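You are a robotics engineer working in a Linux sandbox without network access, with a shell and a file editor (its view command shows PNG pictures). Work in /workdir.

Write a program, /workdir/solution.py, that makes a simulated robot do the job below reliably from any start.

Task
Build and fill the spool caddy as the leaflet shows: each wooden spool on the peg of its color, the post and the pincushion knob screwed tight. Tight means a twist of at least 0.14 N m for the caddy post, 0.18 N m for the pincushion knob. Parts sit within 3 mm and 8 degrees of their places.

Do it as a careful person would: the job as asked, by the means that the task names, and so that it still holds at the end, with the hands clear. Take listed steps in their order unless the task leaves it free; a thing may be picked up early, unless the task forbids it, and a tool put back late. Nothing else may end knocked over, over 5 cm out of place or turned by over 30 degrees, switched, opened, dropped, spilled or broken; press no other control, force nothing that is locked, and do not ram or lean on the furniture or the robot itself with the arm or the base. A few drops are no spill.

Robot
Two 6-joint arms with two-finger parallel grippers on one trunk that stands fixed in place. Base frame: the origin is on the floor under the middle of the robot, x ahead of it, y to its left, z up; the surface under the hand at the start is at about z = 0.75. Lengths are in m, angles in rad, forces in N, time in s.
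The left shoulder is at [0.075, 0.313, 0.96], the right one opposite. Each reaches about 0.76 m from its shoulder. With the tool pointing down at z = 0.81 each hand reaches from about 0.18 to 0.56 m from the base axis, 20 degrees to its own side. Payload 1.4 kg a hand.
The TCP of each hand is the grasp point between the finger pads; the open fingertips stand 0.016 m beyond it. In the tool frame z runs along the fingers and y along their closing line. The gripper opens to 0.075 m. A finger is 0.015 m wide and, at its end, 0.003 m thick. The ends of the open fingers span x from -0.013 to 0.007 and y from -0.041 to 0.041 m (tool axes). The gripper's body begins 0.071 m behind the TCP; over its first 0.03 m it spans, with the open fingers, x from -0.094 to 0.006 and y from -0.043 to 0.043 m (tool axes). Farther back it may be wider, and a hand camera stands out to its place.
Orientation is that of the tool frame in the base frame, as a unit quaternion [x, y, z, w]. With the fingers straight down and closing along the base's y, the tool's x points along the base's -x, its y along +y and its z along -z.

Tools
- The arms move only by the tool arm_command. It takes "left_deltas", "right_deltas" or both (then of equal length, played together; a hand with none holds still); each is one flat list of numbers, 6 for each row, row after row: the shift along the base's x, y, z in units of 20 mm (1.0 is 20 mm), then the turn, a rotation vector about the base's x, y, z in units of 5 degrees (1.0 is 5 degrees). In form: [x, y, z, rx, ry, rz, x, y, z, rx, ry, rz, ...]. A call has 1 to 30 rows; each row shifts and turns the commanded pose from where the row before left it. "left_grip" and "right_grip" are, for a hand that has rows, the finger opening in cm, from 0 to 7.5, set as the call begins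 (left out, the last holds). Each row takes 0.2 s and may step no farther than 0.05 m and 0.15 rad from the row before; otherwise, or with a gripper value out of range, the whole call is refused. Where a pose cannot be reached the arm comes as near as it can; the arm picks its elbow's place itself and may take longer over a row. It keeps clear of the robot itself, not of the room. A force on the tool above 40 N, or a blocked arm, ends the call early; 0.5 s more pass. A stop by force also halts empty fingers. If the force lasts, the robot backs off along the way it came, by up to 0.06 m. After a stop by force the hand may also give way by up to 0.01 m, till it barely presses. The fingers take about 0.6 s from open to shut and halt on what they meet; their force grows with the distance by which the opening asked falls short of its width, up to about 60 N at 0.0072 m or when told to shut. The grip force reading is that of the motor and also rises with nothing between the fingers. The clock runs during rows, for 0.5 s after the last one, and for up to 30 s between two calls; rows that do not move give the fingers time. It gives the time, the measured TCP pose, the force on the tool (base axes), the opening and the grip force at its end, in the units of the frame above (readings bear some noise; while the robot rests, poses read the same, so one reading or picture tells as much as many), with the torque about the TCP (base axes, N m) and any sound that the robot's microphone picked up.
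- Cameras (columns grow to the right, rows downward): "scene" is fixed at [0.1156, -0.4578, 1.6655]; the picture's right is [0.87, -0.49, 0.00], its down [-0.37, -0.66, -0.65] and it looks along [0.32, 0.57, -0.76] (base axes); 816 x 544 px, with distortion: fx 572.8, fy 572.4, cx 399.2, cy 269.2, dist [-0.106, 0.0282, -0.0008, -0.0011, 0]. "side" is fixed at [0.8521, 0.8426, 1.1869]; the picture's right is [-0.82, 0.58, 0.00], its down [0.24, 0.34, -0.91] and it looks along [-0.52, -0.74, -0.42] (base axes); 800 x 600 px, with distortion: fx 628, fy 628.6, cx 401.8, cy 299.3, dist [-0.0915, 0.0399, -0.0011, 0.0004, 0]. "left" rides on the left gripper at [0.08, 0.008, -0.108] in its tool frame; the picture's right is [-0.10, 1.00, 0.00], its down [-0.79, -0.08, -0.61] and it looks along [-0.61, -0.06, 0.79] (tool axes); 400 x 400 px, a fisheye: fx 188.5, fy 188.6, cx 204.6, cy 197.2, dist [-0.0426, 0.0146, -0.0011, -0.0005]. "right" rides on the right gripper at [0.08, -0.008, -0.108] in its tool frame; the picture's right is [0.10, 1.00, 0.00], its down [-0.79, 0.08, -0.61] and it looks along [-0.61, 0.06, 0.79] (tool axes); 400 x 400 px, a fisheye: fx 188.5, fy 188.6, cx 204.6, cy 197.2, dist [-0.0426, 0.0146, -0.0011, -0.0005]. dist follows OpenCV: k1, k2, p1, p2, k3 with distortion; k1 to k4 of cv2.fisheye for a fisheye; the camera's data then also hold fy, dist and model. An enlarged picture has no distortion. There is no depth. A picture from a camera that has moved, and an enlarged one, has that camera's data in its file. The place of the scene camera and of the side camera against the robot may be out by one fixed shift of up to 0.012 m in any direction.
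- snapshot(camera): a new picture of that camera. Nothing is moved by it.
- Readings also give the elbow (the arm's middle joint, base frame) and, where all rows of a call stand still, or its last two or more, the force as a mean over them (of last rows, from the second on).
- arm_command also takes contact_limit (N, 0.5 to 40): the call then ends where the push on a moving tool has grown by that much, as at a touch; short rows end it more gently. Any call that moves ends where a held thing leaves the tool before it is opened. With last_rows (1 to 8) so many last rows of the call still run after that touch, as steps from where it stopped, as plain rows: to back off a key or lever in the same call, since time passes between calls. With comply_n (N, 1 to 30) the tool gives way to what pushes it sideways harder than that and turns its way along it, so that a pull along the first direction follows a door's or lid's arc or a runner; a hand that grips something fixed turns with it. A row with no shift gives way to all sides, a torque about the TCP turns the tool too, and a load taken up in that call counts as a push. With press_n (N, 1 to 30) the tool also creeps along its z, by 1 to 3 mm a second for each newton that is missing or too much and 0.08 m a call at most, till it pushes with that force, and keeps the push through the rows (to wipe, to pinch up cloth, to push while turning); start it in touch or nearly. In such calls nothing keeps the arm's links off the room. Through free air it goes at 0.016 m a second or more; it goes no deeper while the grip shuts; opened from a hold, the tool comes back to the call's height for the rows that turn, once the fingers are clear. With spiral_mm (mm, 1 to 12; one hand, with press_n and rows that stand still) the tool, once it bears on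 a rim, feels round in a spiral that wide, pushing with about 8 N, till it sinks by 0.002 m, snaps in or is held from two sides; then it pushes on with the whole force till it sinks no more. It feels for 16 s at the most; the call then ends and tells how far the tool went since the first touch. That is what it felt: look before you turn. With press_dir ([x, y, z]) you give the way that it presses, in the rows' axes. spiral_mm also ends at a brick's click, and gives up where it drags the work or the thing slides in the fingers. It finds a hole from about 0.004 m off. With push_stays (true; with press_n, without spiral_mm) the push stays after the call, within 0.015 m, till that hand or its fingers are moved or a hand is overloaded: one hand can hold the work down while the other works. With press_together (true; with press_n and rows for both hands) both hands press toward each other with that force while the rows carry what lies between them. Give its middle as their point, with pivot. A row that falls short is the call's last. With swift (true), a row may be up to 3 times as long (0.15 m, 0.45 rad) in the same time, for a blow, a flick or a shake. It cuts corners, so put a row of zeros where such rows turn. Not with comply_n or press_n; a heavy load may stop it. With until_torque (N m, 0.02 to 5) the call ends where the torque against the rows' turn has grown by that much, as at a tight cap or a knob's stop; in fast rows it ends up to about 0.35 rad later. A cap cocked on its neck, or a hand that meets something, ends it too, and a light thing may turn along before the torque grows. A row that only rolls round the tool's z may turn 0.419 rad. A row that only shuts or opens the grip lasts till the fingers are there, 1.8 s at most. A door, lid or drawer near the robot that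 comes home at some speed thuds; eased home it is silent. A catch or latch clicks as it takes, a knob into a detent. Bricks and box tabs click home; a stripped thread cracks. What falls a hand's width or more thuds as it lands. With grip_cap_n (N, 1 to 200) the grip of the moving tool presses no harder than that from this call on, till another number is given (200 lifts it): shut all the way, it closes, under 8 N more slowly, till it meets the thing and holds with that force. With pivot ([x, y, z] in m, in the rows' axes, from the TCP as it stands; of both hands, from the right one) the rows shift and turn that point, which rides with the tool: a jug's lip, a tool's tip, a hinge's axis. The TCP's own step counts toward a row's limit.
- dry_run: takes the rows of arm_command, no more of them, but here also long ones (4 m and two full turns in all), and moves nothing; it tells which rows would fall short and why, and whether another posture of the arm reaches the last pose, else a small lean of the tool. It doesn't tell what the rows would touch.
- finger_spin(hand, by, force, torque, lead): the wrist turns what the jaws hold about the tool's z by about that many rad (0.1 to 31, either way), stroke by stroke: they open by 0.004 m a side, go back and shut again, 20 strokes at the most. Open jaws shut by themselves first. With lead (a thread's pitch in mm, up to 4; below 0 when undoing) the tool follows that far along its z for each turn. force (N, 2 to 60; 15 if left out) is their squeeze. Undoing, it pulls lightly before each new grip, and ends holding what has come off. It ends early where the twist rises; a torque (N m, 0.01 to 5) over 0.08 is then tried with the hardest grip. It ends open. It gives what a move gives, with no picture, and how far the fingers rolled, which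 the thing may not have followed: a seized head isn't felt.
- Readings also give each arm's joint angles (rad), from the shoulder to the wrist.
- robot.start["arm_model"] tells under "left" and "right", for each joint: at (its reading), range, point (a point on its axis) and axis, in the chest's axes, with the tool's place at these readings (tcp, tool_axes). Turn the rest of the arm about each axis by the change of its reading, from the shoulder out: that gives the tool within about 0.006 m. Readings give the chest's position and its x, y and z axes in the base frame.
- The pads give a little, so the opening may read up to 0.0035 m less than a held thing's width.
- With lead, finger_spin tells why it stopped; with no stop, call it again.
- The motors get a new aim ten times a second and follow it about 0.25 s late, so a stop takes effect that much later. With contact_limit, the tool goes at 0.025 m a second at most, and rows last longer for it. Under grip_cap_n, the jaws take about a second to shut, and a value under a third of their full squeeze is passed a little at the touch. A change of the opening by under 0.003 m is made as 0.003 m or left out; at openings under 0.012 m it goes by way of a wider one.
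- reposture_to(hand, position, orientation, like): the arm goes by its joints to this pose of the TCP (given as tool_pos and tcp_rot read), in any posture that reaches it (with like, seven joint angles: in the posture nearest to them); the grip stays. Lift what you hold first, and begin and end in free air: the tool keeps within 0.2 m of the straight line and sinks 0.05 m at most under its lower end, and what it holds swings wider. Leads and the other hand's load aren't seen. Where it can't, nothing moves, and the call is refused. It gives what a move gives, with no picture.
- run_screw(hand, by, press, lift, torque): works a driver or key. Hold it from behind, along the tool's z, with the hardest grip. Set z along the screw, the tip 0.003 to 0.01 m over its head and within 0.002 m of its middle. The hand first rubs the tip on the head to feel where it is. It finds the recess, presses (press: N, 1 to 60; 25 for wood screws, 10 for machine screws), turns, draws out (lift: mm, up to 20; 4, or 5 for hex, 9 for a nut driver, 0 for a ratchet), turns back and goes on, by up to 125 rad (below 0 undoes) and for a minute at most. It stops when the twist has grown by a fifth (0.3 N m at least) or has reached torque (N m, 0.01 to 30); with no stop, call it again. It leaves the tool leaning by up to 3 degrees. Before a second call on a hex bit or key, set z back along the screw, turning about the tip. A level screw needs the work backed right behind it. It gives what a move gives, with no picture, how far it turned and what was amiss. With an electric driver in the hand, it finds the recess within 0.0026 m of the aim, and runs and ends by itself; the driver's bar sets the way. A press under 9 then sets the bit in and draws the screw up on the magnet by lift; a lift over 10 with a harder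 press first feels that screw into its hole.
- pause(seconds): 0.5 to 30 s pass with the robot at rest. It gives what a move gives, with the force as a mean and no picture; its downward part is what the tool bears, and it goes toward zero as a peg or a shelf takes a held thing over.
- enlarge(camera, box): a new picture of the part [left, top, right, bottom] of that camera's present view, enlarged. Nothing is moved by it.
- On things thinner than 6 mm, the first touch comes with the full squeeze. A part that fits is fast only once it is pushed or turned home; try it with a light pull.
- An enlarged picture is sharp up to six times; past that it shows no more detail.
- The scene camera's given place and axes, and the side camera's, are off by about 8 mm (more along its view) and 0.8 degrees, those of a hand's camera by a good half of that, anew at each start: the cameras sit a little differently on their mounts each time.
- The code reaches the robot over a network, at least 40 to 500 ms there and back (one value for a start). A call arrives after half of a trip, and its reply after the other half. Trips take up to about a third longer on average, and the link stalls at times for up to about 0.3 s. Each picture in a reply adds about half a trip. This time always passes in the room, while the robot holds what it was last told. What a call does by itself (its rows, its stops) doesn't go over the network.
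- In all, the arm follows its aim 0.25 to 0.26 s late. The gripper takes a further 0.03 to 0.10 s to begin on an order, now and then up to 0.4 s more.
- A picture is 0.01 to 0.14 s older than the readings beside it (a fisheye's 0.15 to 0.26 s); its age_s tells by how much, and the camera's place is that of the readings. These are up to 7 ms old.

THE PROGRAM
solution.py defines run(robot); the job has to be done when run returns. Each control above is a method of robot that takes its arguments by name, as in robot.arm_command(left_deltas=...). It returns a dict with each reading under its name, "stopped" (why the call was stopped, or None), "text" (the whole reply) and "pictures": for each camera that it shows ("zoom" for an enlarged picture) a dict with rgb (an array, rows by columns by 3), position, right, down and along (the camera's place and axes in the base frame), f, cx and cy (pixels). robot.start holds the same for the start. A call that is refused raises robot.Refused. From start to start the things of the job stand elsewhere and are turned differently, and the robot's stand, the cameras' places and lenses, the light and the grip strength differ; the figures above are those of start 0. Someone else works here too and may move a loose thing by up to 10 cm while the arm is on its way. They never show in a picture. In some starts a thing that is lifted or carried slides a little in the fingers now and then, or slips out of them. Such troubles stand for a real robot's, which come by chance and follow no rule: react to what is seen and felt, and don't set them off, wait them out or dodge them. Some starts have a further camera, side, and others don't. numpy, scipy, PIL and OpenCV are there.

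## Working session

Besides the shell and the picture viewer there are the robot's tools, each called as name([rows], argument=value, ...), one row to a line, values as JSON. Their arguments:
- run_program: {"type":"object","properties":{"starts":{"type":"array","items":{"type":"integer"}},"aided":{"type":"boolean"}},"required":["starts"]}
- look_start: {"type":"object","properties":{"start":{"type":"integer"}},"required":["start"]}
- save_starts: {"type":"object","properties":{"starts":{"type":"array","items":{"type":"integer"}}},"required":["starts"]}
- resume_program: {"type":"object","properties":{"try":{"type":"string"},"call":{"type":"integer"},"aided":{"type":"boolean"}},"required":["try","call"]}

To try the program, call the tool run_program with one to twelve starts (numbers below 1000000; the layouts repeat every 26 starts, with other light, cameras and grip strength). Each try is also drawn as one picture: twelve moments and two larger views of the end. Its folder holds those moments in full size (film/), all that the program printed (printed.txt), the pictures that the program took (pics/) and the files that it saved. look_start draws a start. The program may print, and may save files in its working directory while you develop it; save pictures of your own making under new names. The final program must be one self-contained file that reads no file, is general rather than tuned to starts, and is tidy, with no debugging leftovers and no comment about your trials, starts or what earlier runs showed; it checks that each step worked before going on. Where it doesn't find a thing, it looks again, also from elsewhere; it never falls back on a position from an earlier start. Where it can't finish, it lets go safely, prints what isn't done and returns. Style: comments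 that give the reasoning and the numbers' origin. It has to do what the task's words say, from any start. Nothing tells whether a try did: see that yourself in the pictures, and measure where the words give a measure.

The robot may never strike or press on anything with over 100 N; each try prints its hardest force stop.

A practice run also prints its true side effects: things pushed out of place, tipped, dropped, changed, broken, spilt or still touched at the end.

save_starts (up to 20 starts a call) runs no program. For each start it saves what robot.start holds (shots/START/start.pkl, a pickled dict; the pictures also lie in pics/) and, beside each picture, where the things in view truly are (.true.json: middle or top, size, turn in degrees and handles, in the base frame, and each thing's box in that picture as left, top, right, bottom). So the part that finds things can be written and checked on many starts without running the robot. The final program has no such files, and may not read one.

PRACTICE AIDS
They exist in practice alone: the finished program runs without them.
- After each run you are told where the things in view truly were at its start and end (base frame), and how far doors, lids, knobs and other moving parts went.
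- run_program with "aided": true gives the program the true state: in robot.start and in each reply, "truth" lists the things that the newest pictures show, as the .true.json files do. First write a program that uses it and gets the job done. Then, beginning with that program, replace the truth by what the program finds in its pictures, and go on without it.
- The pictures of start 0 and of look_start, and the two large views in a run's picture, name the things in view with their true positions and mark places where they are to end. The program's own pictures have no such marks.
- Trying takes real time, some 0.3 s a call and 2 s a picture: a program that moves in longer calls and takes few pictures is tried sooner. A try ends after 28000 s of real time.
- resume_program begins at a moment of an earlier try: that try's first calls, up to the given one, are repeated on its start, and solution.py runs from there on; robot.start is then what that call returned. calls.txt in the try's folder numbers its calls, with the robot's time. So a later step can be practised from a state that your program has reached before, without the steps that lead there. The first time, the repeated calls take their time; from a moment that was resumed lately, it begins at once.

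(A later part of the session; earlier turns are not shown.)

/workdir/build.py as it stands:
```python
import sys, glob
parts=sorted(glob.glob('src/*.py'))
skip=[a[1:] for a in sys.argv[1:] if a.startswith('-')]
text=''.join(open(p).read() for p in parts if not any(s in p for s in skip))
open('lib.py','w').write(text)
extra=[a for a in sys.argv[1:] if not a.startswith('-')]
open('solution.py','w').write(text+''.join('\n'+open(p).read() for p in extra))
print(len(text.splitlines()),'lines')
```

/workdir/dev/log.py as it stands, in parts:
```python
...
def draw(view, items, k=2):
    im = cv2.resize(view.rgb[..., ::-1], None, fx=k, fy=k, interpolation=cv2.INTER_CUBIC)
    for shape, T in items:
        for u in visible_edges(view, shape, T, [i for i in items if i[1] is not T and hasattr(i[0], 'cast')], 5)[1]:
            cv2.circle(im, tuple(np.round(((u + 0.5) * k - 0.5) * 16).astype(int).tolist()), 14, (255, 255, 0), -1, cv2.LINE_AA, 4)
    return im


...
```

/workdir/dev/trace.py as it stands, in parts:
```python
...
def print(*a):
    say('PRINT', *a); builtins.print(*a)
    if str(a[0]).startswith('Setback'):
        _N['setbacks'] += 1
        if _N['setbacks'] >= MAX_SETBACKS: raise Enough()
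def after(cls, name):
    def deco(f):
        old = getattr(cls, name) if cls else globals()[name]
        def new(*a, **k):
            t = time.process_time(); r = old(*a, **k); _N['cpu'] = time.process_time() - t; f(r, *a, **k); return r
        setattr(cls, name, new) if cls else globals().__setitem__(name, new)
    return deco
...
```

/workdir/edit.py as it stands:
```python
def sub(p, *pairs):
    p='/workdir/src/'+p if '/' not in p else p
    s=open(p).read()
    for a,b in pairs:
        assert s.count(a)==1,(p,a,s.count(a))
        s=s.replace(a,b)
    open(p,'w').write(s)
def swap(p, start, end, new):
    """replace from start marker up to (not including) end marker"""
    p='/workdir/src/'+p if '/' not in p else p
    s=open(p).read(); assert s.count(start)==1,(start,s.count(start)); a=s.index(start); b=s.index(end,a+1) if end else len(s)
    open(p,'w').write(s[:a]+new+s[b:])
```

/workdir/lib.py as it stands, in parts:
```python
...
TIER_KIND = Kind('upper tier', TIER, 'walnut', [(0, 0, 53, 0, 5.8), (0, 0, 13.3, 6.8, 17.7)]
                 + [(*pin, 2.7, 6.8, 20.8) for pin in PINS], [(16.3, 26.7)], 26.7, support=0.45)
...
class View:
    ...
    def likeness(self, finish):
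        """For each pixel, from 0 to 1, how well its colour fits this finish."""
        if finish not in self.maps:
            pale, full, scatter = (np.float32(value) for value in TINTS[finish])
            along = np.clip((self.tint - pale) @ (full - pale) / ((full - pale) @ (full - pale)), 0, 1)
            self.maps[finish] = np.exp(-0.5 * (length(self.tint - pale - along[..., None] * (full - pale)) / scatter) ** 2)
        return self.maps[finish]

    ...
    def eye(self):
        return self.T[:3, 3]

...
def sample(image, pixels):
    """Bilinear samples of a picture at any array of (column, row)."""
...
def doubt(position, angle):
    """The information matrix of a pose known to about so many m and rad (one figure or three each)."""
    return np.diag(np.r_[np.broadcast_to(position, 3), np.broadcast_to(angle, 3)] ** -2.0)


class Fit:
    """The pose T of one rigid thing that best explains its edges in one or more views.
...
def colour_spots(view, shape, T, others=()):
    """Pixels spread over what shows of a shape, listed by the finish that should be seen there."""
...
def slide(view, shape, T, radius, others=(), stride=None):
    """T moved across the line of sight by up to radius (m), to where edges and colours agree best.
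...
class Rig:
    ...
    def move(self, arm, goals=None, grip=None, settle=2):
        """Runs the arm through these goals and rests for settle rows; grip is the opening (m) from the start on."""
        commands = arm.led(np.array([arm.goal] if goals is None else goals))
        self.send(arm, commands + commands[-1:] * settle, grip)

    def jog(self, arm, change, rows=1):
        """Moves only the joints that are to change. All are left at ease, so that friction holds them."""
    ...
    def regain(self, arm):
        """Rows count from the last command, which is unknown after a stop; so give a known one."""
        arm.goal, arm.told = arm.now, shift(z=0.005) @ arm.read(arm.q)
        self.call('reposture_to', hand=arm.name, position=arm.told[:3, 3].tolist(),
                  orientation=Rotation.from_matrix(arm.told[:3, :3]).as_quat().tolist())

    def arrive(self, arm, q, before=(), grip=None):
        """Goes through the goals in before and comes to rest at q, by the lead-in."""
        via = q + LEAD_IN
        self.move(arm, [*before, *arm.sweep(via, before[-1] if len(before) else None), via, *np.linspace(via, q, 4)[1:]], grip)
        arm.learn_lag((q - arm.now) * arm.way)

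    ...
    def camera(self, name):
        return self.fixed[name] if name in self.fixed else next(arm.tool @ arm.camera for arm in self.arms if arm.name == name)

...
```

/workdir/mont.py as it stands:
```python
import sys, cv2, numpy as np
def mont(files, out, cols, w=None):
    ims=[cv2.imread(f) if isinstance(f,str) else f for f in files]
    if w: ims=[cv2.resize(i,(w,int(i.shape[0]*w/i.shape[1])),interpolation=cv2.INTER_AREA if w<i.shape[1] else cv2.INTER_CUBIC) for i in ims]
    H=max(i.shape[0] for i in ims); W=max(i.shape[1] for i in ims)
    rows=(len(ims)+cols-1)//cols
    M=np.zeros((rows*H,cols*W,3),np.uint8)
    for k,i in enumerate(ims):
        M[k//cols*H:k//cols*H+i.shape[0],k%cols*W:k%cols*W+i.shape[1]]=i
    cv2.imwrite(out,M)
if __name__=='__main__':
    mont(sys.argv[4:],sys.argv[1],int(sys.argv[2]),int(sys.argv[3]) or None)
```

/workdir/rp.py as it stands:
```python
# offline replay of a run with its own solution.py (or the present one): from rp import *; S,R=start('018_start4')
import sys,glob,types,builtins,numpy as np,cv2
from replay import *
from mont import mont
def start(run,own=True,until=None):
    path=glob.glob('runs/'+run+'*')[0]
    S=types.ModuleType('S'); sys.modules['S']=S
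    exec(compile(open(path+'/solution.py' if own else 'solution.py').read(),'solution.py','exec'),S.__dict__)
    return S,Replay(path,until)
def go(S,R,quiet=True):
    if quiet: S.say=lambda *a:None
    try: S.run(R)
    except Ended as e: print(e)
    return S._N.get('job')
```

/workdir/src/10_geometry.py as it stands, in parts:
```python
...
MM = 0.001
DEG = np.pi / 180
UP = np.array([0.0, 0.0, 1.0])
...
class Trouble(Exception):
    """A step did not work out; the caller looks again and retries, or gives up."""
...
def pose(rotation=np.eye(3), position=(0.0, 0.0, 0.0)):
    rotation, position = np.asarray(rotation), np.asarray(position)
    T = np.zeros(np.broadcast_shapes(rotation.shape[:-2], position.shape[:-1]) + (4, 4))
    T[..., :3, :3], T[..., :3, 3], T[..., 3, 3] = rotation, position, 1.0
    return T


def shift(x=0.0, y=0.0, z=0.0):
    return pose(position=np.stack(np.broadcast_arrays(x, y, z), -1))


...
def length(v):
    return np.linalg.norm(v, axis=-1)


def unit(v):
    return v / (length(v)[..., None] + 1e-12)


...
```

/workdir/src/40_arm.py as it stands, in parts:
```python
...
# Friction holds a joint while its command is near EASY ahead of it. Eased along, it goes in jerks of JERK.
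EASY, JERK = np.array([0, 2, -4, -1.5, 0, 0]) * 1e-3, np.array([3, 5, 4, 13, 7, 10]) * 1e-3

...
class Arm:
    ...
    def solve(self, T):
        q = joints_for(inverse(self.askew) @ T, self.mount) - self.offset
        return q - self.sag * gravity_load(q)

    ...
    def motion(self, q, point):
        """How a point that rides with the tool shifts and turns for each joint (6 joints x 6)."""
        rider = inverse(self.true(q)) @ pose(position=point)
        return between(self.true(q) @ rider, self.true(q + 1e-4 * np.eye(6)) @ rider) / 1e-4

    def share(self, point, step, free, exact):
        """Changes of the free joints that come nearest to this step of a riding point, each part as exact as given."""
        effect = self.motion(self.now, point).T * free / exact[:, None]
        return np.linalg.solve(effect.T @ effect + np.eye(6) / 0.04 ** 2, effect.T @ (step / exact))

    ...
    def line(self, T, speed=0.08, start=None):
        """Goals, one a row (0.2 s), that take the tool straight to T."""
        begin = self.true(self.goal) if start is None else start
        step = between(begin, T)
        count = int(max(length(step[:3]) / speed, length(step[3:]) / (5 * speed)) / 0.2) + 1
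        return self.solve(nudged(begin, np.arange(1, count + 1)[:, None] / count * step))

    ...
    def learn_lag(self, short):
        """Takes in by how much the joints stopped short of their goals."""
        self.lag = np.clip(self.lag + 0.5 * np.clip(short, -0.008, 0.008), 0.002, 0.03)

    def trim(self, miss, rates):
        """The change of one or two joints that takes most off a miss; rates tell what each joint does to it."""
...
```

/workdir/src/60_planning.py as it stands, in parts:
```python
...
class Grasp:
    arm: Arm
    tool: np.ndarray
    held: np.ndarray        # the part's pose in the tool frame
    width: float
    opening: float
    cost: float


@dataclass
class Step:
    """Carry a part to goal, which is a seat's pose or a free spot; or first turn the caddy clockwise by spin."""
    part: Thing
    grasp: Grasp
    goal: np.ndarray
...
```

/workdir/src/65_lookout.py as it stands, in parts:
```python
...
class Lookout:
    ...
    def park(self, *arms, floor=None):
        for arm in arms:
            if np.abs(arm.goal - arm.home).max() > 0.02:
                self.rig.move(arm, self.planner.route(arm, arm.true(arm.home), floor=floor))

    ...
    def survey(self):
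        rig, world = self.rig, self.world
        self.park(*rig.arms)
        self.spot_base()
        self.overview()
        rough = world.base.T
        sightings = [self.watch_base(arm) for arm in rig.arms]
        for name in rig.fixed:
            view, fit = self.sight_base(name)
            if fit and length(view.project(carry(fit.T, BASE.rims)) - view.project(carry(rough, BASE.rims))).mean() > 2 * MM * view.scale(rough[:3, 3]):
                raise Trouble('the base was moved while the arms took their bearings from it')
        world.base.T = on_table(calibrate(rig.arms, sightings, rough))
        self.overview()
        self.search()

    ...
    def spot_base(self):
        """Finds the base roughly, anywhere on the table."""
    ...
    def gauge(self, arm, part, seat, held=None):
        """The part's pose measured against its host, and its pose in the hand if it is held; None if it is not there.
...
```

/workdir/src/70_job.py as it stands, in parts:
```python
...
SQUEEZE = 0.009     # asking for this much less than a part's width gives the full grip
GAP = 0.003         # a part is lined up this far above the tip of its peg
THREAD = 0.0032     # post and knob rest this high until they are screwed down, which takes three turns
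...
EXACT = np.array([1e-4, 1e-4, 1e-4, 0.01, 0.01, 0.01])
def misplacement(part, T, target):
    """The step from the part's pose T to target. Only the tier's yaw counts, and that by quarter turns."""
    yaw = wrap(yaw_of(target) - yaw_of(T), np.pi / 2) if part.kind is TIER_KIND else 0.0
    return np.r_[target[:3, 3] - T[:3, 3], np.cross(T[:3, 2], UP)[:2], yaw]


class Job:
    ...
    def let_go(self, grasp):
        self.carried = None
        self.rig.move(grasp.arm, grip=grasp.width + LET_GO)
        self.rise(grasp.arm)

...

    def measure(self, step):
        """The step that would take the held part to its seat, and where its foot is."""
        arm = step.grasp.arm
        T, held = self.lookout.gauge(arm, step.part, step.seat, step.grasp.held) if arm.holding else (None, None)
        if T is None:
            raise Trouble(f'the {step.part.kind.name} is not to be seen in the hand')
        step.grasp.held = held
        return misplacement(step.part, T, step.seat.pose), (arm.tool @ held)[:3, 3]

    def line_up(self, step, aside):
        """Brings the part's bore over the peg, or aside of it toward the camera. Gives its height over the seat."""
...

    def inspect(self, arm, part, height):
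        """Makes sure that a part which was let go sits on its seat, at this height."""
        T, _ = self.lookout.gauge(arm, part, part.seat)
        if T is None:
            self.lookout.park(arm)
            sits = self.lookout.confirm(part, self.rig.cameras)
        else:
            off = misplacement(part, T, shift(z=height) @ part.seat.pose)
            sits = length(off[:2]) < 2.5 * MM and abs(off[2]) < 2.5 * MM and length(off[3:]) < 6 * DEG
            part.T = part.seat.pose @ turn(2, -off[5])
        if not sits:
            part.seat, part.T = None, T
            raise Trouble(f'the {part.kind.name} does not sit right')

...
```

```bash
cd /workdir && cat src/35_finding.py && sed -n 1,400p src/30_vision.py
```

```text
# ---------------------------------------------------------------------------------------------
# Finding things in pictures without knowing where they are.
# ---------------------------------------------------------------------------------------------

SURE = 0.2      # a fit that has this much more support than its kind needs is beyond doubt
LEVEL = doubt((0.01, 0.01, 0.002), (0.005, 0.005, 0.05))      # what is known of a thing that stands on the table


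def level_map(view, image, centre, count, cell, z):
    """A picture laid flat on the level z, count cells each way from centre: places, values, in sight."""
    steps = np.arange(-count, count + 1) * cell
    places = np.stack(np.meshgrid(centre[0] + steps, centre[1] + steps, [z], indexing='ij'), -1)[:, :, 0]
    pixels = view.project(places)
    shown = view.shows(pixels)
    return places, sample(image, pixels) * shown, shown


def ring_of_colours(view, near, radius, z):
    """The base's rough pose within radius of near, by the ring of colours on the level z, or None."""
    cell, rim = 4 * MM, 17      # the ring's radius is 17 cells
    count, discs = int(radius / cell), {}
    for colour in PEG_COLOURS[:-1]:
        places, patch, _ = level_map(view, view.likeness(colour), near, count + rim, cell, z)
        # A disc is a round patch with none of its colour around it.
        discs[colour] = cv2.GaussianBlur(patch, (0, 0), 2.0) - cv2.GaussianBlur(patch, (0, 0), 6.0)
    most, T = 0.5, None
    for yaw in np.arange(0, 360, 6) * DEG:
        votes = 0
        for colour, disc in discs.items():
            i, j = rim + np.round(turn(2, yaw)[:2, :2] @ PEGS[colour] * MM / cell).astype(int)
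            votes = votes + np.minimum(disc[i:i + 2 * count + 1, j:j + 2 * count + 1], 0.3)
        i, j = np.unravel_index(votes.argmax(), votes.shape)
        if votes[i, j] > most:
            most, T = votes[i, j], shift(*places[i + rim, j + rim, :2], TABLE) @ turn(2, yaw)
    return T


def find_base(view, near, radius):
    """The fit of the empty base within radius of near, or None. The camera's pose may be degrees off."""
    T = ring_of_colours(view, near, radius, TABLE + 0.02)
    if T is None:
        return None
    # The middles of the discs bring the tilt near enough for the edges to take over.
    seen = []
    for colour in PEG_COLOURS[:-1]:
        peg = np.r_[PEGS[colour] * MM, 0.02]
        places, patch, _ = level_map(view, view.likeness(colour), carry(T, peg[None])[0], 12, 2 * MM, TABLE + 0.02)
        if (patch > 0.2).sum() > 100:       # half a disc
            seen.append((peg, view.project(places[patch > 0.2].mean(0))))
    if len(seen) >= 3:
        pegs, middles = map(np.array, zip(*seen))
        scatter = 1.5 * MM * view.scale(T[:3, 3])

        def misfit(step):
            return np.r_[(view.project(carry(nudged(T, step), pegs)) - middles).ravel() / scatter, step / np.repeat([0.02, 0.07], 3)]
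        T = nudged(T, least_squares(misfit, np.zeros(6), loss='soft_l1', x_scale=0.01).x)
    fit = Fit([(view, BASE)], T, doubt(0.02, 0.1), reaches=(10, 8, 6, 4, 3, 2, 2))
    return fit if fit.support > 0.4 else None


def find_leaflet(views, base):
    """The pose of the leaflet's foot. It stands behind the base and is paler than what is around it."""
    yaw, behind, aside = grid(heading_of(base[:3, 3]) + np.arange(-90, 91, 3) * DEG, np.arange(0.08, 0.22, 0.01), np.arange(-0.12, 0.121, 0.01))
    poses = shift(*base[:3, 3]) @ turn(2, yaw) @ shift(behind, aside)
    points, tangents, _ = LEAFLET.edges(None, 0.03)
    outward = np.cross(SHEET[:3, 2], tangents)
    paler = 0
    for view in views:
        inside, outside = (view.project(carry(poses, points + side * 0.01 * outward)) for side in (-1, 1))
        pale = view.blurred(1.0).min(2)
        paler = paler + (np.clip(sample(pale, inside) - sample(pale, outside), -30, 30) * view.shows(inside) * view.shows(outside)).mean(1)
    fit = Fit([(view, LEAFLET) for view in views], poses[paler.argmax()], LEVEL, reaches=(8, 6, 4, 3, 2))
    return on_table(fit.T) if fit.support > 0.3 else None


def find_boards(views, base):
    """The boards around the base, as (pose, half side): squares of their wood's colour."""
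    cell, count = 4 * MM, 140
    maps = [level_map(view, view.likeness('board'), base[:3, 3], count, cell, TABLE + BOARD_HEIGHT) for view in views]
    places, wood = maps[0][0], np.float32(sum(m[1] for m in maps) / np.maximum(sum(m[2] for m in maps), 1))
    halves, yaws = grid(BOARD_HALVES, np.arange(0, 90, 3) * DEG)
    offsets = np.stack(np.mgrid[-40:41, -40:41], -1) * cell
    squares = [np.abs(offsets @ turn(2, yaw)[:2, :2]).max(2) / half for half, yaw in zip(halves, yaws)]
    fill = np.array([cv2.filter2D(wood, -1, (s < 1) / (s < 1).sum() - (abs(s - 1.1) < 0.1) / (abs(s - 1.1) < 0.1).sum()) for s in squares])
    fill[:, (places[..., 0] < 0.25) | (np.abs(places[..., 1]) > 0.62)] = 0      # beyond the table, wood is furniture
    boards = []
    while fill.max() > 0.2:
        k, i, j = np.unravel_index(fill.argmax(), fill.shape)
        guess = shift(*places[i, j, :2], TABLE) @ turn(2, yaws[k])
        fits = [(Fit([(view, Outline(SQUARE * half + BOARD_HEIGHT * UP)) for view in views], guess, LEVEL, reaches=(8, 5, 3, 2)), half)
                for half in BOARD_HALVES]
        fit, half = max(fits, key=lambda trial: trial[0].support)
        boards.append((on_table(fit.T), half))
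        fill[:, length(places - places[i, j]) < 1.8 * half] = 0
    return boards


def sightings(view, kind, centre, radius):
    """Where within radius of centre a part of this kind may be: patches of its colour, as (clearness, place)."""
    likeness = view.likeness(kind.colour)
    if kind.colour == 'white':
        # The table is of the same tint, but darker.
        pale = view.rgb.min(2)
        around = cv2.medianBlur(pale, 2 * min(int(0.04 * view.scale(centre)), 60) + 1)
        likeness = likeness * np.float32(np.clip((pale / (around + 1.0) - 1.08) / 0.12, 0, 1))
    cell = 1.5 * MM
    places, likeness, _ = level_map(view, likeness, centre, int(radius / cell), cell, centre[2] + 0.018)
    size = 0.6 * kind.shape.radius / cell
    patches = cv2.GaussianBlur(likeness, (0, 0), size) - 0.7 * cv2.GaussianBlur(likeness, (0, 0), 2.5 * size)
    found = []
    while len(found) < 3 and patches.max() > 0.05:
        found.append((patches.max(), places.reshape(-1, 3)[patches.argmax()]))
        patches[length(places - found[-1][1]) < 2 * kind.shape.span] = 0
    return found


def coloured(view, shape, T, finishes, others=()):
    """Whether these finishes show where the shape at T should have them."""
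    spots = colour_spots(view, shape, T, others)
    likeness = np.hstack([[]] + [sample(view.likeness(finish), spots[finish]) for finish in finishes if finish in spots])
    return len(likeness) > 5 and likeness.mean() > 0.3


def refit(view, kind, T, radius, others=(), angle=0.1):
    """The fit of a part that is known to within radius, or None if it is not there."""
    T, _ = slide(view, kind.shape, T, radius, others)
    fit = Fit([(view, kind.shape)], T, doubt(0.006, angle), others)
    return fit if fit.support > kind.support and fit.seen > 15 and coloured(view, kind.shape, fit.T, [kind.colour], others) else None


def best_fit(*fits):
    return max(filter(None, fits), key=lambda fit: fit.support, default=None)


def recognise(view, kind, near, radius, others=()):
    """The fit of a part that stands, lies or leans with its middle within radius of near, or None."""
    shape = kind.shape

    def tried(middle, heading, tilt, radius):
        T, agreement = slide(view, shape, shape.placed(middle, heading, tilt), radius, others, stride=4)
        return agreement, shape.middle(T), heading, tilt

    def best(trials):
        return max(trials, key=lambda trial: trial[0])

    # Headings are so fine that a part's ends are at most 4 mm from where they are tried.
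    step = min(8 * MM / shape.span, 30 * DEG)
    headings = np.arange(0, np.pi / 2, step) if kind is TIER_KIND else [0.0]
    fit = refit(view, kind, shape.placed(*best(tried(near, heading, 0, radius) for heading in headings)[1:]), 2 * MM, others)
    if fit and fit.support > kind.support + SURE or kind is TIER_KIND:
        return fit
    fits = [fit]
    for tilt in (30, 60, 90) if kind.either_end else (90,) if kind is POST_KIND else (45, 85, 125):
        # Opposite leanings look much alike, so both halves of the compass are followed up.
        for half in (0, np.pi):
            trial = best(tried(near, half + heading, tilt * DEG, radius) for heading in np.arange(0, np.pi, step))
            for size in step * np.array([0.5, 0.4, 0.2]):
                trial = best(tried(trial[1], trial[2] + i * size, trial[3] + j * size, 3 * MM) for i, j in zip(*grid((0, -1, 1), (0, -1, 1))))
            fits.append(refit(view, kind, shape.placed(*trial[1:]), 2 * MM, others))
    return best_fit(*fits)


def refit_held(view, kind, T, tool, others=()):
    """The fit of a held part, or None. It may have slid in the fingers, or swung about the line between them."""
    fits = [refit(view, kind, T, 5 * MM, others)]
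    if not fits[0] or fits[0].support < kind.support + 0.15:
        swung = tool @ PAD @ turn(1, np.arange(-90, 91, 7.5) * DEG) @ inverse(tool @ PAD) @ T
        T, _ = max((slide(view, kind.shape, T, 0.012, others, stride=3) for T in swung), key=lambda trial: trial[1])
        fits.append(refit(view, kind, T, 2 * MM, others))
    return best_fit(*fits)


def register(view, shape, T, radius, others=()):
    """Corrects the view's pose so that it shows the shape at T. Gives that correction, or None if it is not there."""
    before = view.T
    view.T = T @ inverse(slide(view, shape, T, radius, others)[0]) @ view.T
    fit = Fit([(view, shape)], T, doubt(0.005, (0.012, 0.012, 0.03)), others)
    view.T = T @ inverse(fit.T) @ view.T
    return view.T @ inverse(before) if fit.support > 0.35 and fit.seen > 50 else None

# ---------------------------------------------------------------------------------------------
# Measuring in pictures: a shape's edges are projected and pulled onto the edges in the picture.
# ---------------------------------------------------------------------------------------------

# Colours as log(red / green) and log(green / blue), which light and shade hardly change. Each finish
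# lies near a line from its glossy or pale look to its full one: (one end, other end, scatter).
TINTS = {'white': ((-0.02, 0.0), (0.06, 0.12), 0.05), 'board': ((0.13, 0.17), (0.2, 0.31), 0.04),
         'beech': ((0.2, 0.33), (0.32, 0.53), 0.06), 'walnut': ((0.2, 0.1), (0.43, 0.36), 0.05),
         'red': ((0.85, 0.02), (1.15, 0.04), 0.12), 'cushion': ((0.55, 0.01), (1.0, -0.03), 0.08),
         'pink': ((0.42, -0.13), (0.53, 0.0), 0.07), 'orange': ((0.55, 0.54), (0.68, 0.85), 0.1),
         'yellow': ((0.18, 0.95), (0.27, 1.4), 0.13), 'brass': ((0.2, 0.62), (0.33, 0.95), 0.09),
         'green': ((-0.65, 0.52), (-0.45, 0.45), 0.13), 'blue': ((-0.4, -0.6), (-0.2, -0.4), 0.12),
         'purple': ((0.32, -0.58), (0.37, -0.4), 0.11)}


class View:
    """An enlarged (undistorted) picture and the pose T of the camera that took it."""

    def __init__(self, picture, T):
        self.rgb, self.f, self.T = picture['rgb'], picture['f'], T
        self.centre = np.array([picture['cx'], picture['cy']])
        self.size = np.array(self.rgb.shape[1::-1])
        self.smooth = cv2.GaussianBlur(self.rgb.astype(np.float32), (0, 0), 0.7)
        self.covered = np.zeros(self.rgb.shape[:2], np.float32)     # 1 where something is in the way
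        self.maps = {}

    @cached_property
    def tint(self):
        return -np.diff(np.log(self.smooth + 12), axis=2)       # the 12 keeps grain in the dark from counting

    def likeness(self, finish):
        """For each pixel, from 0 to 1, how well its colour fits this finish."""
        if finish not in self.maps:
            pale, full, scatter = (np.float32(value) for value in TINTS[finish])
            along = np.clip((self.tint - pale) @ (full - pale) / ((full - pale) @ (full - pale)), 0, 1)
            self.maps[finish] = np.exp(-0.5 * (length(self.tint - pale - along[..., None] * (full - pale)) / scatter) ** 2)
        return self.maps[finish]

    def blurred(self, sigma):
        if sigma not in self.maps:
            self.maps[sigma] = cv2.GaussianBlur(self.smooth, (0, 0), sigma)
        return self.maps[sigma]

    @property
    def eye(self):
        return self.T[:3, 3]

    def project(self, points):
        local = (points - self.eye) @ self.T[:3, :3]
        return self.f * local[..., :2] / np.maximum(local[..., 2:], 0.01) + self.centre

    def scale(self, point):
        """Pixels to the metre at this point."""
        return self.f / max((point - self.eye) @ self.T[:3, 2], 0.01)

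    def rays(self, pixels):
        return np.concatenate([(pixels - self.centre) / self.f, np.ones_like(pixels[..., :1])], -1) @ self.T[:3, :3].T

    def on_level(self, pixels, z):
        rays = self.rays(pixels)
        return self.eye + rays * (z - self.eye[2]) / np.minimum(rays[..., 2:], -1e-3)

    def shows(self, pixels):
        inside = ((pixels > 3) & (pixels < self.size - 4)).all(-1)
        return inside & (sample(self.covered, pixels) < 0.5)

    def cover(self, points, margin=2):
        """Marks the convex hull of these points as out of sight."""
        hull = cv2.convexHull(np.clip(self.project(points), -5000, 5000).astype(np.int32))
        cv2.fillConvexPoly(self.covered, hull, 1.0)
        cv2.polylines(self.covered, [hull], True, 1.0, 2 * margin + 1)


def sample(image, pixels):
    """Bilinear samples of a picture at any array of (column, row)."""
    flat = pixels.reshape(-1, 2).astype(np.float32)
    rows = np.zeros((len(flat) // 1024 + 1, 1024, 2), np.float32)     # remap takes no long rows
    rows.reshape(-1, 2)[:len(flat)] = flat
    values = cv2.remap(image, rows, None, cv2.INTER_LINEAR, borderMode=cv2.BORDER_REPLICATE)
    return values.reshape((-1,) + image.shape[2:])[:len(flat)].reshape(pixels.shape[:-1] + image.shape[2:])


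def in_front(eye, points, others):
    """Which points are hidden from eye by one of the (shape, pose) in others."""
    hidden = np.zeros(len(points), bool)
    reach = length(points - eye)
    rays = (points - eye) / reach[:, None]
    for shape, T in others:
        near = ~hidden & (length(np.cross(rays, shape.middle(T) - eye)) < shape.span)
        if near.any():
            hidden[near] = shape.cast((eye - T[:3, 3]) @ T[:3, :3], rays[near] @ T[:3, :3])[0] < reach[near] - 0.6 * MM
    return hidden


def visible_edges(view, shape, T, others=(), spacing=6):
    """Edge points about spacing pixels apart: places, pixels, normals in the picture, weights."""
    eye = (view.eye - T[:3, 3]) @ T[:3, :3]
    points, tangents, weights = shape.edges(eye, spacing * length(eye) / view.f)
    points, tangents = carry(T, points), tangents @ T[:3, :3].T
    pixels = view.project(points)
    along = unit(view.project(points + 1e-4 * tangents) - pixels)
    seen = view.shows(pixels)
    seen[seen] = ~in_front(view.eye, points[seen], others)
    return points[seen], pixels[seen], (along[:, ::-1] * [-1, 1])[seen], weights[seen]


def edge_offsets(view, pixels, normals, reach):
    """How far along each normal the nearest clear edge lies (pixels), and how clear it is (0 to 1)."""
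    steps = np.arange(-reach - 1, reach + 1.01, 0.5)
    across = pixels[:, None] + steps[:, None] * normals[:, None]
    along = (normals[:, ::-1] * [-1, 1])[:, None]
    profile = sum(sample(view.smooth, across + k * along) for k in (-1.5, 0, 1.5)) / 3
    slope = length(profile[:, 2:] - profile[:, :-2])
    before, peak, after, steps = slope[:, :-2], slope[:, 1:-1], slope[:, 2:], steps[2:-2]
    appeal = ((peak >= after) & (peak > before)) * np.minimum(peak, 25) * np.exp(-0.5 * (steps / (0.6 * reach)) ** 2)
    best = np.arange(len(pixels)), appeal.argmax(1)
    before, peak, after = before[best], peak[best], after[best]
    fine = 0.25 * np.clip((before - after) / np.minimum(before - 2 * peak + after, -1e-6), -1, 1)
    # Grain makes slopes of up to 3 grey levels a pixel; from 15 on an edge is beyond doubt.
    return steps[best[1]] + fine, np.clip((peak - 3) / 12, 0, 1) * (appeal[best] > 0)


def doubt(position, angle):
    """The information matrix of a pose known to about so many m and rad (one figure or three each)."""
    return np.diag(np.r_[np.broadcast_to(position, 3), np.broadcast_to(angle, 3)] ** -2.0)


class Fit:
    """The pose T of one rigid thing that best explains its edges in one or more views.

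    sights is a list of (view, shape); prior is what is known about the guess beforehand.
    support is the share of the edges in sight that were found, seen is their number.
    """

    def __init__(self, sights, guess, prior, others=(), reaches=(10, 6, 4, 2.5, 2)):
        self.T, self.information, self.support, self.seen = guess, prior, 0.0, 0.0
        for reach in reaches:
            rows = [self.measure(view, shape, others, reach) for view, shape in sights]
            change, offsets, weights, clear = (np.concatenate(column) for column in zip(*rows))
            self.seen = weights.sum()
            if self.seen < 3:
                return
            back, step = between(self.T, guess), np.zeros(6)
            for k in range(6):
                # Wrong edges lose their say as the tolerance shrinks. Neighbouring points err
                # together, so each counts as if it were good to one pixel only.
                tolerance = max(0.35, 0.15 * reach, 0.5 * reach * 0.6 ** k)
                say = weights * clear / (1 + ((offsets - change @ step) / tolerance) ** 2)
                self.information = change.T @ (change * say[:, None]) + prior
                step = np.linalg.solve(self.information, change.T @ (say * offsets) + prior @ back)
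            self.T = nudged(self.T, step)
        self.support = (weights * clear * (np.abs(offsets - change @ step) < 0.8)).sum() / self.seen

    def measure(self, view, shape, others, reach):
        points, pixels, normals, weights = visible_edges(view, shape, self.T, others)
        offsets, clear = edge_offsets(view, pixels, normals, reach)
        local = (points - view.eye) @ view.T[:3, :3]
        by_shift = np.c_[normals, -(normals * local[:, :2]).sum(1) / local[:, 2]] * view.f / local[:, 2:] @ view.T[:3, :3].T
        return np.c_[by_shift, np.cross(points - self.T[:3, 3], by_shift)], offsets, weights, clear


def colour_spots(view, shape, T, others=()):
    """Pixels spread over what shows of a shape, listed by the finish that should be seen there."""
    outline = view.project(carry(T, shape.rims))
    pixels = np.stack(grid(*np.linspace(outline.min(0), outline.max(0), 18)[1:-1].T), -1)
    rays = view.rays(pixels)
    depth, face = shape.cast((view.eye - T[:3, 3]) @ T[:3, :3], rays @ T[:3, :3])
    seen = (face >= 0) & view.shows(pixels)
    seen[seen] = ~in_front(view.eye, view.eye + rays[seen] * depth[seen, None], others)
    finish = np.where(seen, shape.finish[face], '')
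    return {name: pixels[finish == name] for name in TINTS if name in finish}


def slide(view, shape, T, radius, others=(), stride=None):
    """T moved across the line of sight by up to radius (m), to where edges and colours agree best.

    Also gives that agreement, from 0 to 1. stride is the search's step in pixels.
    """
    scale = view.scale(T[:3, 3])
    stride = stride or max(1.5, round(radius * scale / 7) / 2)
    _, pixels, normals, weights = visible_edges(view, shape, T, others, spacing=max(6, 2 * stride))
    if not len(pixels):
        return T, 0.0
    count = int(radius * scale / stride) + 1
    moves = np.stack(grid(*[stride * np.arange(-count, count + 1)] * 2), -1)
    moves = moves[length(moves) <= stride * count][:, None]
    blurred = view.blurred(0.8 * stride)
    rise = length(sample(blurred, pixels + moves + stride * normals) - sample(blurred, pixels + moves - stride * normals))
    agreement = np.sqrt(np.minimum(rise / 60, 1)) @ weights / weights.sum()
    spots = colour_spots(view, shape, T, others) if isinstance(shape, Shape) else None
    if spots:
        likeness = np.hstack([sample(view.likeness(finish), at + moves) for finish, at in spots.items()])
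        agreement = 0.65 * agreement + 0.35 * likeness.mean(1)
    best = moves[agreement.argmax(), 0]
    return pose(T[:3, :3], T[:3, 3] + view.T[:3, :2] @ best / scale), agreement.max()
```

```bash
cd /workdir && cat > /tmp/e1.py <<'EOF'
from edit import *
swap('70_job.py', "    def measure(self, step):", "    def inspect(self, arm, part, height):", '''    def line_up(self, step):
        """Brings the part roughly over its peg. Gives where the peg's tip is by this arm's own reckoning."""
        part, seat, grasp, arm = step.part, step.seat, step.grasp, step.grasp.arm
        exact = EXACT * [1, 1, 1, 1, 1, 1 if part.kind is TIER_KIND else 100]
        for tries in range(5):
            T, held = self.lookout.gauge(arm, part, seat, grasp.held) if arm.holding else (None, None)
            if T is None:
                raise Trouble(f'the {part.kind.name} is not to be seen in the hand')
            grasp.held, move = held, misplacement(part, T, shift(z=seat.peg) @ seat.pose)
            tip = grasp.foot + move[:3]
            move[:3] += GAP * arm.slant(grasp.foot)
            if length(move[:2]) < (2.5 + tries / 2) * MM and abs(move[2]) < 3.5 * MM and length(move[3:]) < (1.5 + tries / 3) * DEG:
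                return tip
            if length(move[:3]) > 0.03 or length(move[3:]) > 12 * DEG:
                break
            self.rig.arrive(arm, arm.now + arm.share(grasp.foot, move, exact))
        raise Trouble(f'the {part.kind.name} cannot be lined up with its peg')

    def enter(self, grasp, tip):
        """Threads the part onto the peg's tip, and tells whether it went on.

        Whole moves scatter by 2 mm, but a bore finds its peg only from 1 mm off. So single joints are
        jogged till the readings show the aim right; then the shoulder alone sinks, which keeps the aim.
        """
        arm = grasp.arm
        effect, slant = arm.motion(arm.now, grasp.foot)[:, :3], arm.slant(grasp.foot)
        lift = np.eye(6)[1] / effect[1, 2]
        for tries in range(14):
            off = grasp.foot - tip
            miss = (off - off[2] * slant)[:2]
            change = arm.trim(miss, (effect - effect[:, 2:] * slant)[:, :2])
            if length(miss) < (0.3 + 0.03 * tries) * MM or not change.any():
                break
            height = off[2] + change @ effect[:, 2]
            got = self.rig.jog(arm, change + lift * (GAP - height) * (height < GAP / 2))
            arm.learn_lag((change - got) * np.sign(change))
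        # Blocked, the arm's give still lets the readings sink by up to 2 mm.
        for _ in range(2):
            self.rig.jog(arm, lift * ((tip - grasp.foot)[2] - 0.008), 3)
            if (tip - grasp.foot)[2] > 0.0035:
                return True
        return False

    def put_on(self, step):
        part, seat, grasp, arm = step.part, step.seat, step.grasp, step.grasp.arm
        # The cameras are least sure along the hand camera's view, so later tries aim a little nearer and farther.
        for aside in 0.0, 0.0, MM, -MM:
            tip = self.line_up(step)
            if self.enter(grasp, tip + aside * unit((self.rig.camera(arm.name)[:3, 3] - tip) * [1, 1, 0])):
                break
            self.rig.arrive(arm, arm.solve(pose(position=tip + GAP * arm.slant(grasp.foot) - grasp.foot) @ arm.tool))
        else:
            raise Trouble(f'the {part.kind.name} does not go onto its peg')
        rest = THREAD if part.press else 0.0
        end = tip + (rest - seat.peg) * UP
        for push in MM, 4 * MM:
            if (grasp.foot - end)[2] > 2.5 * MM:
                self.rig.move(arm, arm.line(pose(position=end - push * UP - grasp.foot) @ arm.tool, 0.03))
        if (grasp.foot - end)[2] > 0.005:
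            raise Trouble(f'the {part.kind.name} sticks on its peg')
        part.seat, part.T = seat, seat.pose
        self.let_go(grasp)
        self.inspect(arm, part, rest)

''')
sub('70_job.py', ("GAP = 0.003         # a part is lined up this far above the tip of its peg", "GAP = 0.007         # a part is lined up this far above the tip of its peg"))
sub('40_arm.py', ('''    def share(self, point, step, free, exact):
        """Changes of the free joints that come nearest to this step of a riding point, each part as exact as given."""
        effect = self.motion(self.now, point).T * free / exact[:, None]''', '''    def slant(self, point):
        """The way that a riding point takes when the shoulder alone lifts it, for each metre of height."""
        way = self.motion(self.now, point)[1, :3]
        return way / way[2]

    def share(self, point, step, exact):
        """Changes of the joints that come nearest to this step of a riding point, each part as exact as given."""
        effect = self.motion(self.now, point).T / exact[:, None]'''),
 ("np.array([0, 2, -4, -1.5, 0, 0]) * 1e-3, np.array([3, 5, 4, 13, 7, 10]) * 1e-3", "np.array([0, 2, -5, -1.5, 0, 0]) * 1e-3, np.array([3, 5, 6, 13, 7, 10]) * 1e-3"))
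sub('60_planning.py', ('''    opening: float
    cost: float

''', '''    opening: float
    cost: float

    @property
    def foot(self):
        """Where the held part's foot is now, going by the readings."""
        return (self.arm.tool @ self.held)[:3, 3]

'''))
sub('65_lookout.py', ('''        rig, world = self.rig, self.world
        self.park(*rig.arms)
        self.spot_base()''', '''        rig, world = self.rig, self.world
        for arm in rig.arms:
            rig.regain(arm)
        self.park(*rig.arms)
        self.spot_base()'''))
EOF
python3 /tmp/e1.py || PYTHONPATH=. python3 /tmp/e1.py; python3 build.py && grep -n "not to be seen" -B6 runs/019_start4/say.txt | sed 's/  */ /g' | cut -c1-170 | head -80
```

```text
2172 lines
50-[285 386] gauge [-0.63 0.03 24.96] lean [0.18 0.34 0. ] ++++ sup 0.71 dheld [ 0.07 0.04 -0.06]
51-[292 393] inspect [ 0.25 -0.07 -0.39] lean [ 0.03 -0.06 0. ] ++++ sup dheld 
52-[292 393] STATE 1 after call 291
53-[292 393] plan yellow [530 263 779] t0 left cost 0.05 seat pitch 40 open 44 q [-0.11 0.58 0.43 -0.14 0.06 -0.03] cpu 1.75
54-[299 401] hover [-0.72 0.37 0. ] [529 263 779] t0 ok
55-[300 405] down err [ 0.62 -0.36 0.65] F [-0.5 0.8 4.1]
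56:[303 408] PRINT Setback: the yellow spool is not to be seen in the hand.
57-[307 411] held [-0.8 0.16 0.5 ] swing 0.9 open 28.9/20.2 sup 0.53
58-[309 419] down err [0.44 0.74 1.29] F [1.3 0.2 3.4]
59-[326 429] plan yellow [600 135 770] t0 left cost 0.28 seat pitch 30 open 44 q [-0.32 1. -0.42 0.46 0.06 -0.08] cpu 1.09
60-[332 441] hover [-1.16 0.88 0. ] [599 136 770] t0 ok
61-[333 445] down err [ 0.68 -0.29 1.93] F [1.1 0.1 3.1]
62-[336 448] held [-0.27 0.18 0.12] swing 0.6 open 27.8/20.2 sup 0.69
63:[338 452] PRINT Setback: the yellow spool is not to be seen in the hand.
64-[344 465] down err [ 1.01 -0.77 1.96] F [1.9 0. 3.1]
65-[361 475] plan yellow [375 -45 770] t0 left cost 0.36 seat pitch 40 open 44 q [-0.9 0.6 0.42 -0.12 0.22 -0.26] cpu 3.54
66-[365 490] hover [ 1.35 -1.12 0. ] [376 -46 770] t0 ok
67-[366 493] down err [-0.88 0.48 0.15] F [1. 0.3 3.6]
68:[369 496] PRINT Setback: the yellow spool is not to be seen in the hand.
69-[375 510] down err [ 0.49 -1.31 0.91] F [-1.7 0.6 2.6]
70-[392 520] plan yellow [600 135 770] t0 left cost 0.22 seat pitch 35 open 44 q [-0.3 0.93 -0.24 0.26 -0.04 0.09] cpu 1.09
71-[398 532] hover [-0.23 -1.05 0. ] [600 134 770] t0 ok
72-[399 536] down err [ 0.07 -0.4 1.11] F [1.3 1.4 3.5]
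73-[402 539] held [-0.21 0.29 0.27] swing 0.4 open 27.8/20.2 sup 0.76
74:[404 544] PRINT Setback: the yellow spool is not to be seen in the hand.
```

```bash
cd /workdir && cat pics.py; cat src/20_shapes.py | sed -n 130,205p; grep -n "not to be seen" -B2 runs/019_start9/say.txt runs/019_start3/say.txt | sed 's/  */ /g' | cut -c1-170
```

```text
# montage of logged pictures: pics.py run call call ...
import sys,cv2,numpy as np
from replay import *
from mont import mont
import glob
L=load(glob.glob('runs/'+sys.argv[1]+'*')[0]); ims=[]
for a in sys.argv[2:]:
    for n in (range(int(a.split('-')[0]),int(a.split('-')[1])+1) if '-' in a else [int(a)]):
        if n<len(L) and L[n][0]=='enlarge':
            im=np.ascontiguousarray(unpack(L[n][2])['pictures']['zoom']['rgb'][...,::-1]); cv2.putText(im,'%d %s'%(n,L[n][1]['camera']),(3,22),0,0.8,(0,255,255),2); ims.append(im)
mont(ims,'v/pics.png',min(len(ims),4),min(400,1400//min(len(ims),4)))
BASE_WITH_POST = Shape(*BASE.bodies, *POST.moved(0, 0, 20))
TIER_WITH_STUD = Shape(*TIER.bodies, *POST.moved(0, 0, -79.7))


def spool_shape(colour):
    return Shape((0, 0, [(3.5, 0), (4.8, 0, 'beech'), (12.42, 0, colour), (14.5, 0, 'beech'), (14.86, 0.35, 'beech'),
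                         (14.86, 2.3, 'beech'), (12.3, 5.1, 'beech'), (14.04, 5.1, colour), (14.04, 35.1, colour),
                         (12.3, 35.1, colour), (14.86, 37.9, 'beech'), (14.86, 39.85, 'beech'), (14.5, 40.2, 'beech'),
                         (12.42, 40.2, 'beech'), (4.8, 40.2, colour), (3.5, 40.2, 'beech'), (3.5, 0, 'hole')]))


@dataclass(eq=False)
class Kind:
    name: str
    shape: Shape
    colour: str                 # the finish by which it is spotted
    bulk: list                  # cylinders that hold it: (x, y, radius, from, to), in mm
    grips: list = ()            # where the pads may take it, best first: (height, width), in mm
    girth: float = 0.0          # what the open fingers have to pass, in mm
    either_end: bool = False    # it is the same upside down
    support: float = 0.5        # share of its edges that a true sighting shows at least


# Grip heights keep the fingertips, which reach 8 mm below the pads' middle, off what the part
# stands on. Walnut on walnut and steel on the grey table show few edges, hence the lower shares.
BASE_KIND = Kind('caddy base', BASE, 'walnut', [(0, 0, 88, 0, 19), (0, 0, 2.5, 20, 34)]
                 + [(*peg, 3, 20, 49.4) for peg in PEGS.values()])
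POST_KIND = Kind('caddy post', POST, 'walnut', [(0, 0, 15, 0, 18), (0, 0, 12, 18, 70), (0, 0, 14, 70, 80), (0, 0, 3, 80, 110)],
                 [(48, 24), (35, 24), (76, 27.8)], 30)
TIER_KIND = Kind('upper tier', TIER, 'walnut', [(0, 0, 53, 0, 5.8), (0, 0, 13.3, 6.8, 17.7)]
                 + [(*pin, 2.7, 6.8, 20.8) for pin in PINS], [(16.3, 26.7)], 26.7, support=0.45)
KNOB_KIND = Kind('pincushion knob', KNOB, 'cushion', [(0, 0, 16, 0, 15), (0, 0, 23, 15, 33), (0, 0, 18, 33, 44)],
                 [(24, 45.9)], 46, support=0.35)
BOBBIN_KIND = Kind('bobbin', BOBBIN, 'pink', [(0, 0, 10.3, 0, 11.6)], [(9.5, 20.6)], 20.6, True, 0.4)
THIMBLE_KIND = Kind('thimble', THIMBLE, 'brass', [(0, 0, 9.5, 0, 4), (0, 0, 8.5, 4, 20.9)], [(12, 16.2), (10, 16.8)], 19)
SPOOL_KINDS = {colour: Kind(f'{colour} spool', spool_shape(colour), colour, [(0, 0, 14.9, 0, 40.2)],
                            [(27, 29.2), (20, 28.6), (34, 29.7)], 29.7, True) for colour in PEG_COLOURS}


class Outline:
    """Straight edges, as lines through lists of corners."""

    def __init__(self, *outlines):
        self.outlines = outlines

    def edges(self, eye, spacing):
        points, tangents = [], []
        for outline in self.outlines:
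            for a, b in zip(outline, outline[1:]):
                count = int(np.clip(length(b - a) / spacing, 3, 14))
                points.append(a + np.linspace(0.15, 0.85, count)[:, None] * (b - a))
                tangents.append(np.tile(unit(b - a), (count, 1)))
        points = np.vstack(points)
        return points, np.vstack(tangents), np.ones(len(points))


SQUARE = np.array([(1, 1, 0), (1, -1, 0), (-1, -1, 0), (-1, 1, 0), (1, 1, 0)])

# The two square boards that parts come on. The larger one has three short pins along one side.
BOARD_HALVES, BOARD_HEIGHT = (0.095, 0.105), 0.009
BOARD_PINS = shift(np.array([-0.071, -0.021, 0.029]), -0.059, BOARD_HEIGHT)

# The leaflet: an A3 sheet that leans back on a stand.
SHEET = shift(z=0.0045) @ turn(1, -60 * DEG) @ shift(x=0.15)      # its middle, from that of its foot
SHEET_HALF = np.array([0.15, 0.21, 0.0])
SHEET_CORNERS = SQUARE * SHEET_HALF
LEAFLET = Outline(carry(SHEET, SHEET_CORNERS))

# A finger's outline as the hand's own camera sees it, in the tool frame (mm, y from the pad):
# along the straight edge to the tip, and back along the flared edge.
FINGER = np.array([(6.7, 19.4, -40.9), (6.0, 7.82, -12.4), (5.9, 3.02, 14.1), (6.0, 2.04, 15.1),
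                   (4.57, 0.25, 16.05), (-8.94, -0.07, 12.15), (-34.7, 0.8, -20.9)]) * MM


def both_fingers(points, opening):
    return [(points + [0, opening / 2, 0]) * [1, side, 1] for side in (-1, 1)]
runs/019_start9/say.txt-53-[331 526] hover [-0.56 -0.44 0. ] [517 379 779] t0 ok
runs/019_start9/say.txt-54-[332 531] down err [ 0.28 -0.6 0.85] F [0.3 0.7 3.4]
runs/019_start9/say.txt:55:[335 534] PRINT Setback: the yellow spool is not to be seen in the hand.
--
runs/019_start9/say.txt-87-[476 730] hover [0.94 0.95 0. ] [376 136 770] t0 ok
runs/019_start9/say.txt-88-[477 734] down err [-1.38 1.87 -0.69] F [1.6 1.4 5.6]
runs/019_start9/say.txt:89:[480 737] PRINT Setback: the orange spool is not to be seen in the hand.
--
runs/019_start3/say.txt-11-[122 143] down err [-0.07 -0.66 -0.57] F [-0.3 1.2 2. ]
runs/019_start3/say.txt-12-[125 146] held [ 0.59 -0.28 -2.23] swing 0.4 open 28.9/20.2 sup 0.91
runs/019_start3/say.txt:13:[128 156] PRINT Setback: the green spool is not to be seen in the hand.
```

```bash
cd /workdir && cat > /tmp/a1.py <<'EOF'
import sys; sys.path.insert(0,'/workdir')
from rp import *
ims=[]
for run,until in (('019_start4',410),):
    S,R=start(run,until=until)
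    @S.after(None,'refit_held')
    def _(r,view,kind,T,tool,others=()):
        if r is None or len(ims)<0:
            T1,ag=S.slide(view,kind.shape,T,5*S.MM,others)
            fit=S.Fit([(view,kind.shape)],T1,S.doubt(0.006,0.1),others)
            spots=S.colour_spots(view,kind.shape,fit.T,others)
            print(R.n,kind.name,'sup',fit.support,'need',kind.support,'seen',fit.seen,{k:(len(v),float(S.sample(view.likeness(k),v).mean()),np.median(S.sample(view.tint,v),0).round(2)) for k,v in spots.items()})
            ims.append(S.draw(view,[(kind.shape,fit.T)],1))
    go(S,R)
cv2.imwrite('v/a.png',np.hstack([cv2.resize(i,(400,400)) for i in ims[:4]]))
EOF
time OMP_NUM_THREADS=1 python3 /tmp/a1.py
```

```text
303 yellow spool sup 0.46718069679531 need 0.5 seen 278.35435991000367 {'beech': (53, 0.7552693486213684, array([0.22, 0.4 ], dtype=float32)), 'yellow': (175, 0.8730841875076294, array([0.18, 1.23], dtype=float32))}
Setback: the yellow spool is not to be seen in the hand.
338 yellow spool sup 0.4567458765367604 need 0.5 seen 290.73324867628907 {'beech': (48, 0.6783507466316223, array([0.2 , 0.39], dtype=float32)), 'yellow': (174, 0.8103963732719421, array([0.17, 1.23], dtype=float32))}
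Setback: the yellow spool is not to be seen in the hand.
342 yellow spool sup 0.4729459346999924 need 0.5 seen 289.43097349752924 {'beech': (48, 0.645240068435669, array([0.2, 0.4], dtype=float32)), 'yellow': (174, 0.8202816247940063, array([0.17, 1.23], dtype=float32))}
369 yellow spool sup 0.4887206815045343 need 0.5 seen 296.69774495754234 {'beech': (53, 0.7691256403923035, array([0.19, 0.38], dtype=float32)), 'yellow': (174, 0.8808223009109497, array([0.17, 1.17], dtype=float32))}
Setback: the yellow spool is not to be seen in the hand.
373 yellow spool sup 0.477639335994848 need 0.5 seen 296.69802118657674 {'beech': (54, 0.758097231388092, array([0.19, 0.37], dtype=float32)), 'yellow': (174, 0.8670875430107117, array([0.17, 1.17], dtype=float32))}
404 yellow spool sup 0.4476393498684456 need 0.5 seen 283.1122581670846 {'beech': (52, 0.774742066860199, array([0.19, 0.37], dtype=float32)), 'yellow': (177, 0.8276272416114807, array([0.17, 1.22], dtype=float32))}
Setback: the yellow spool is not to be seen in the hand.
real	1m16.100s
user	1m19.365s
sys	0m1.430s
```

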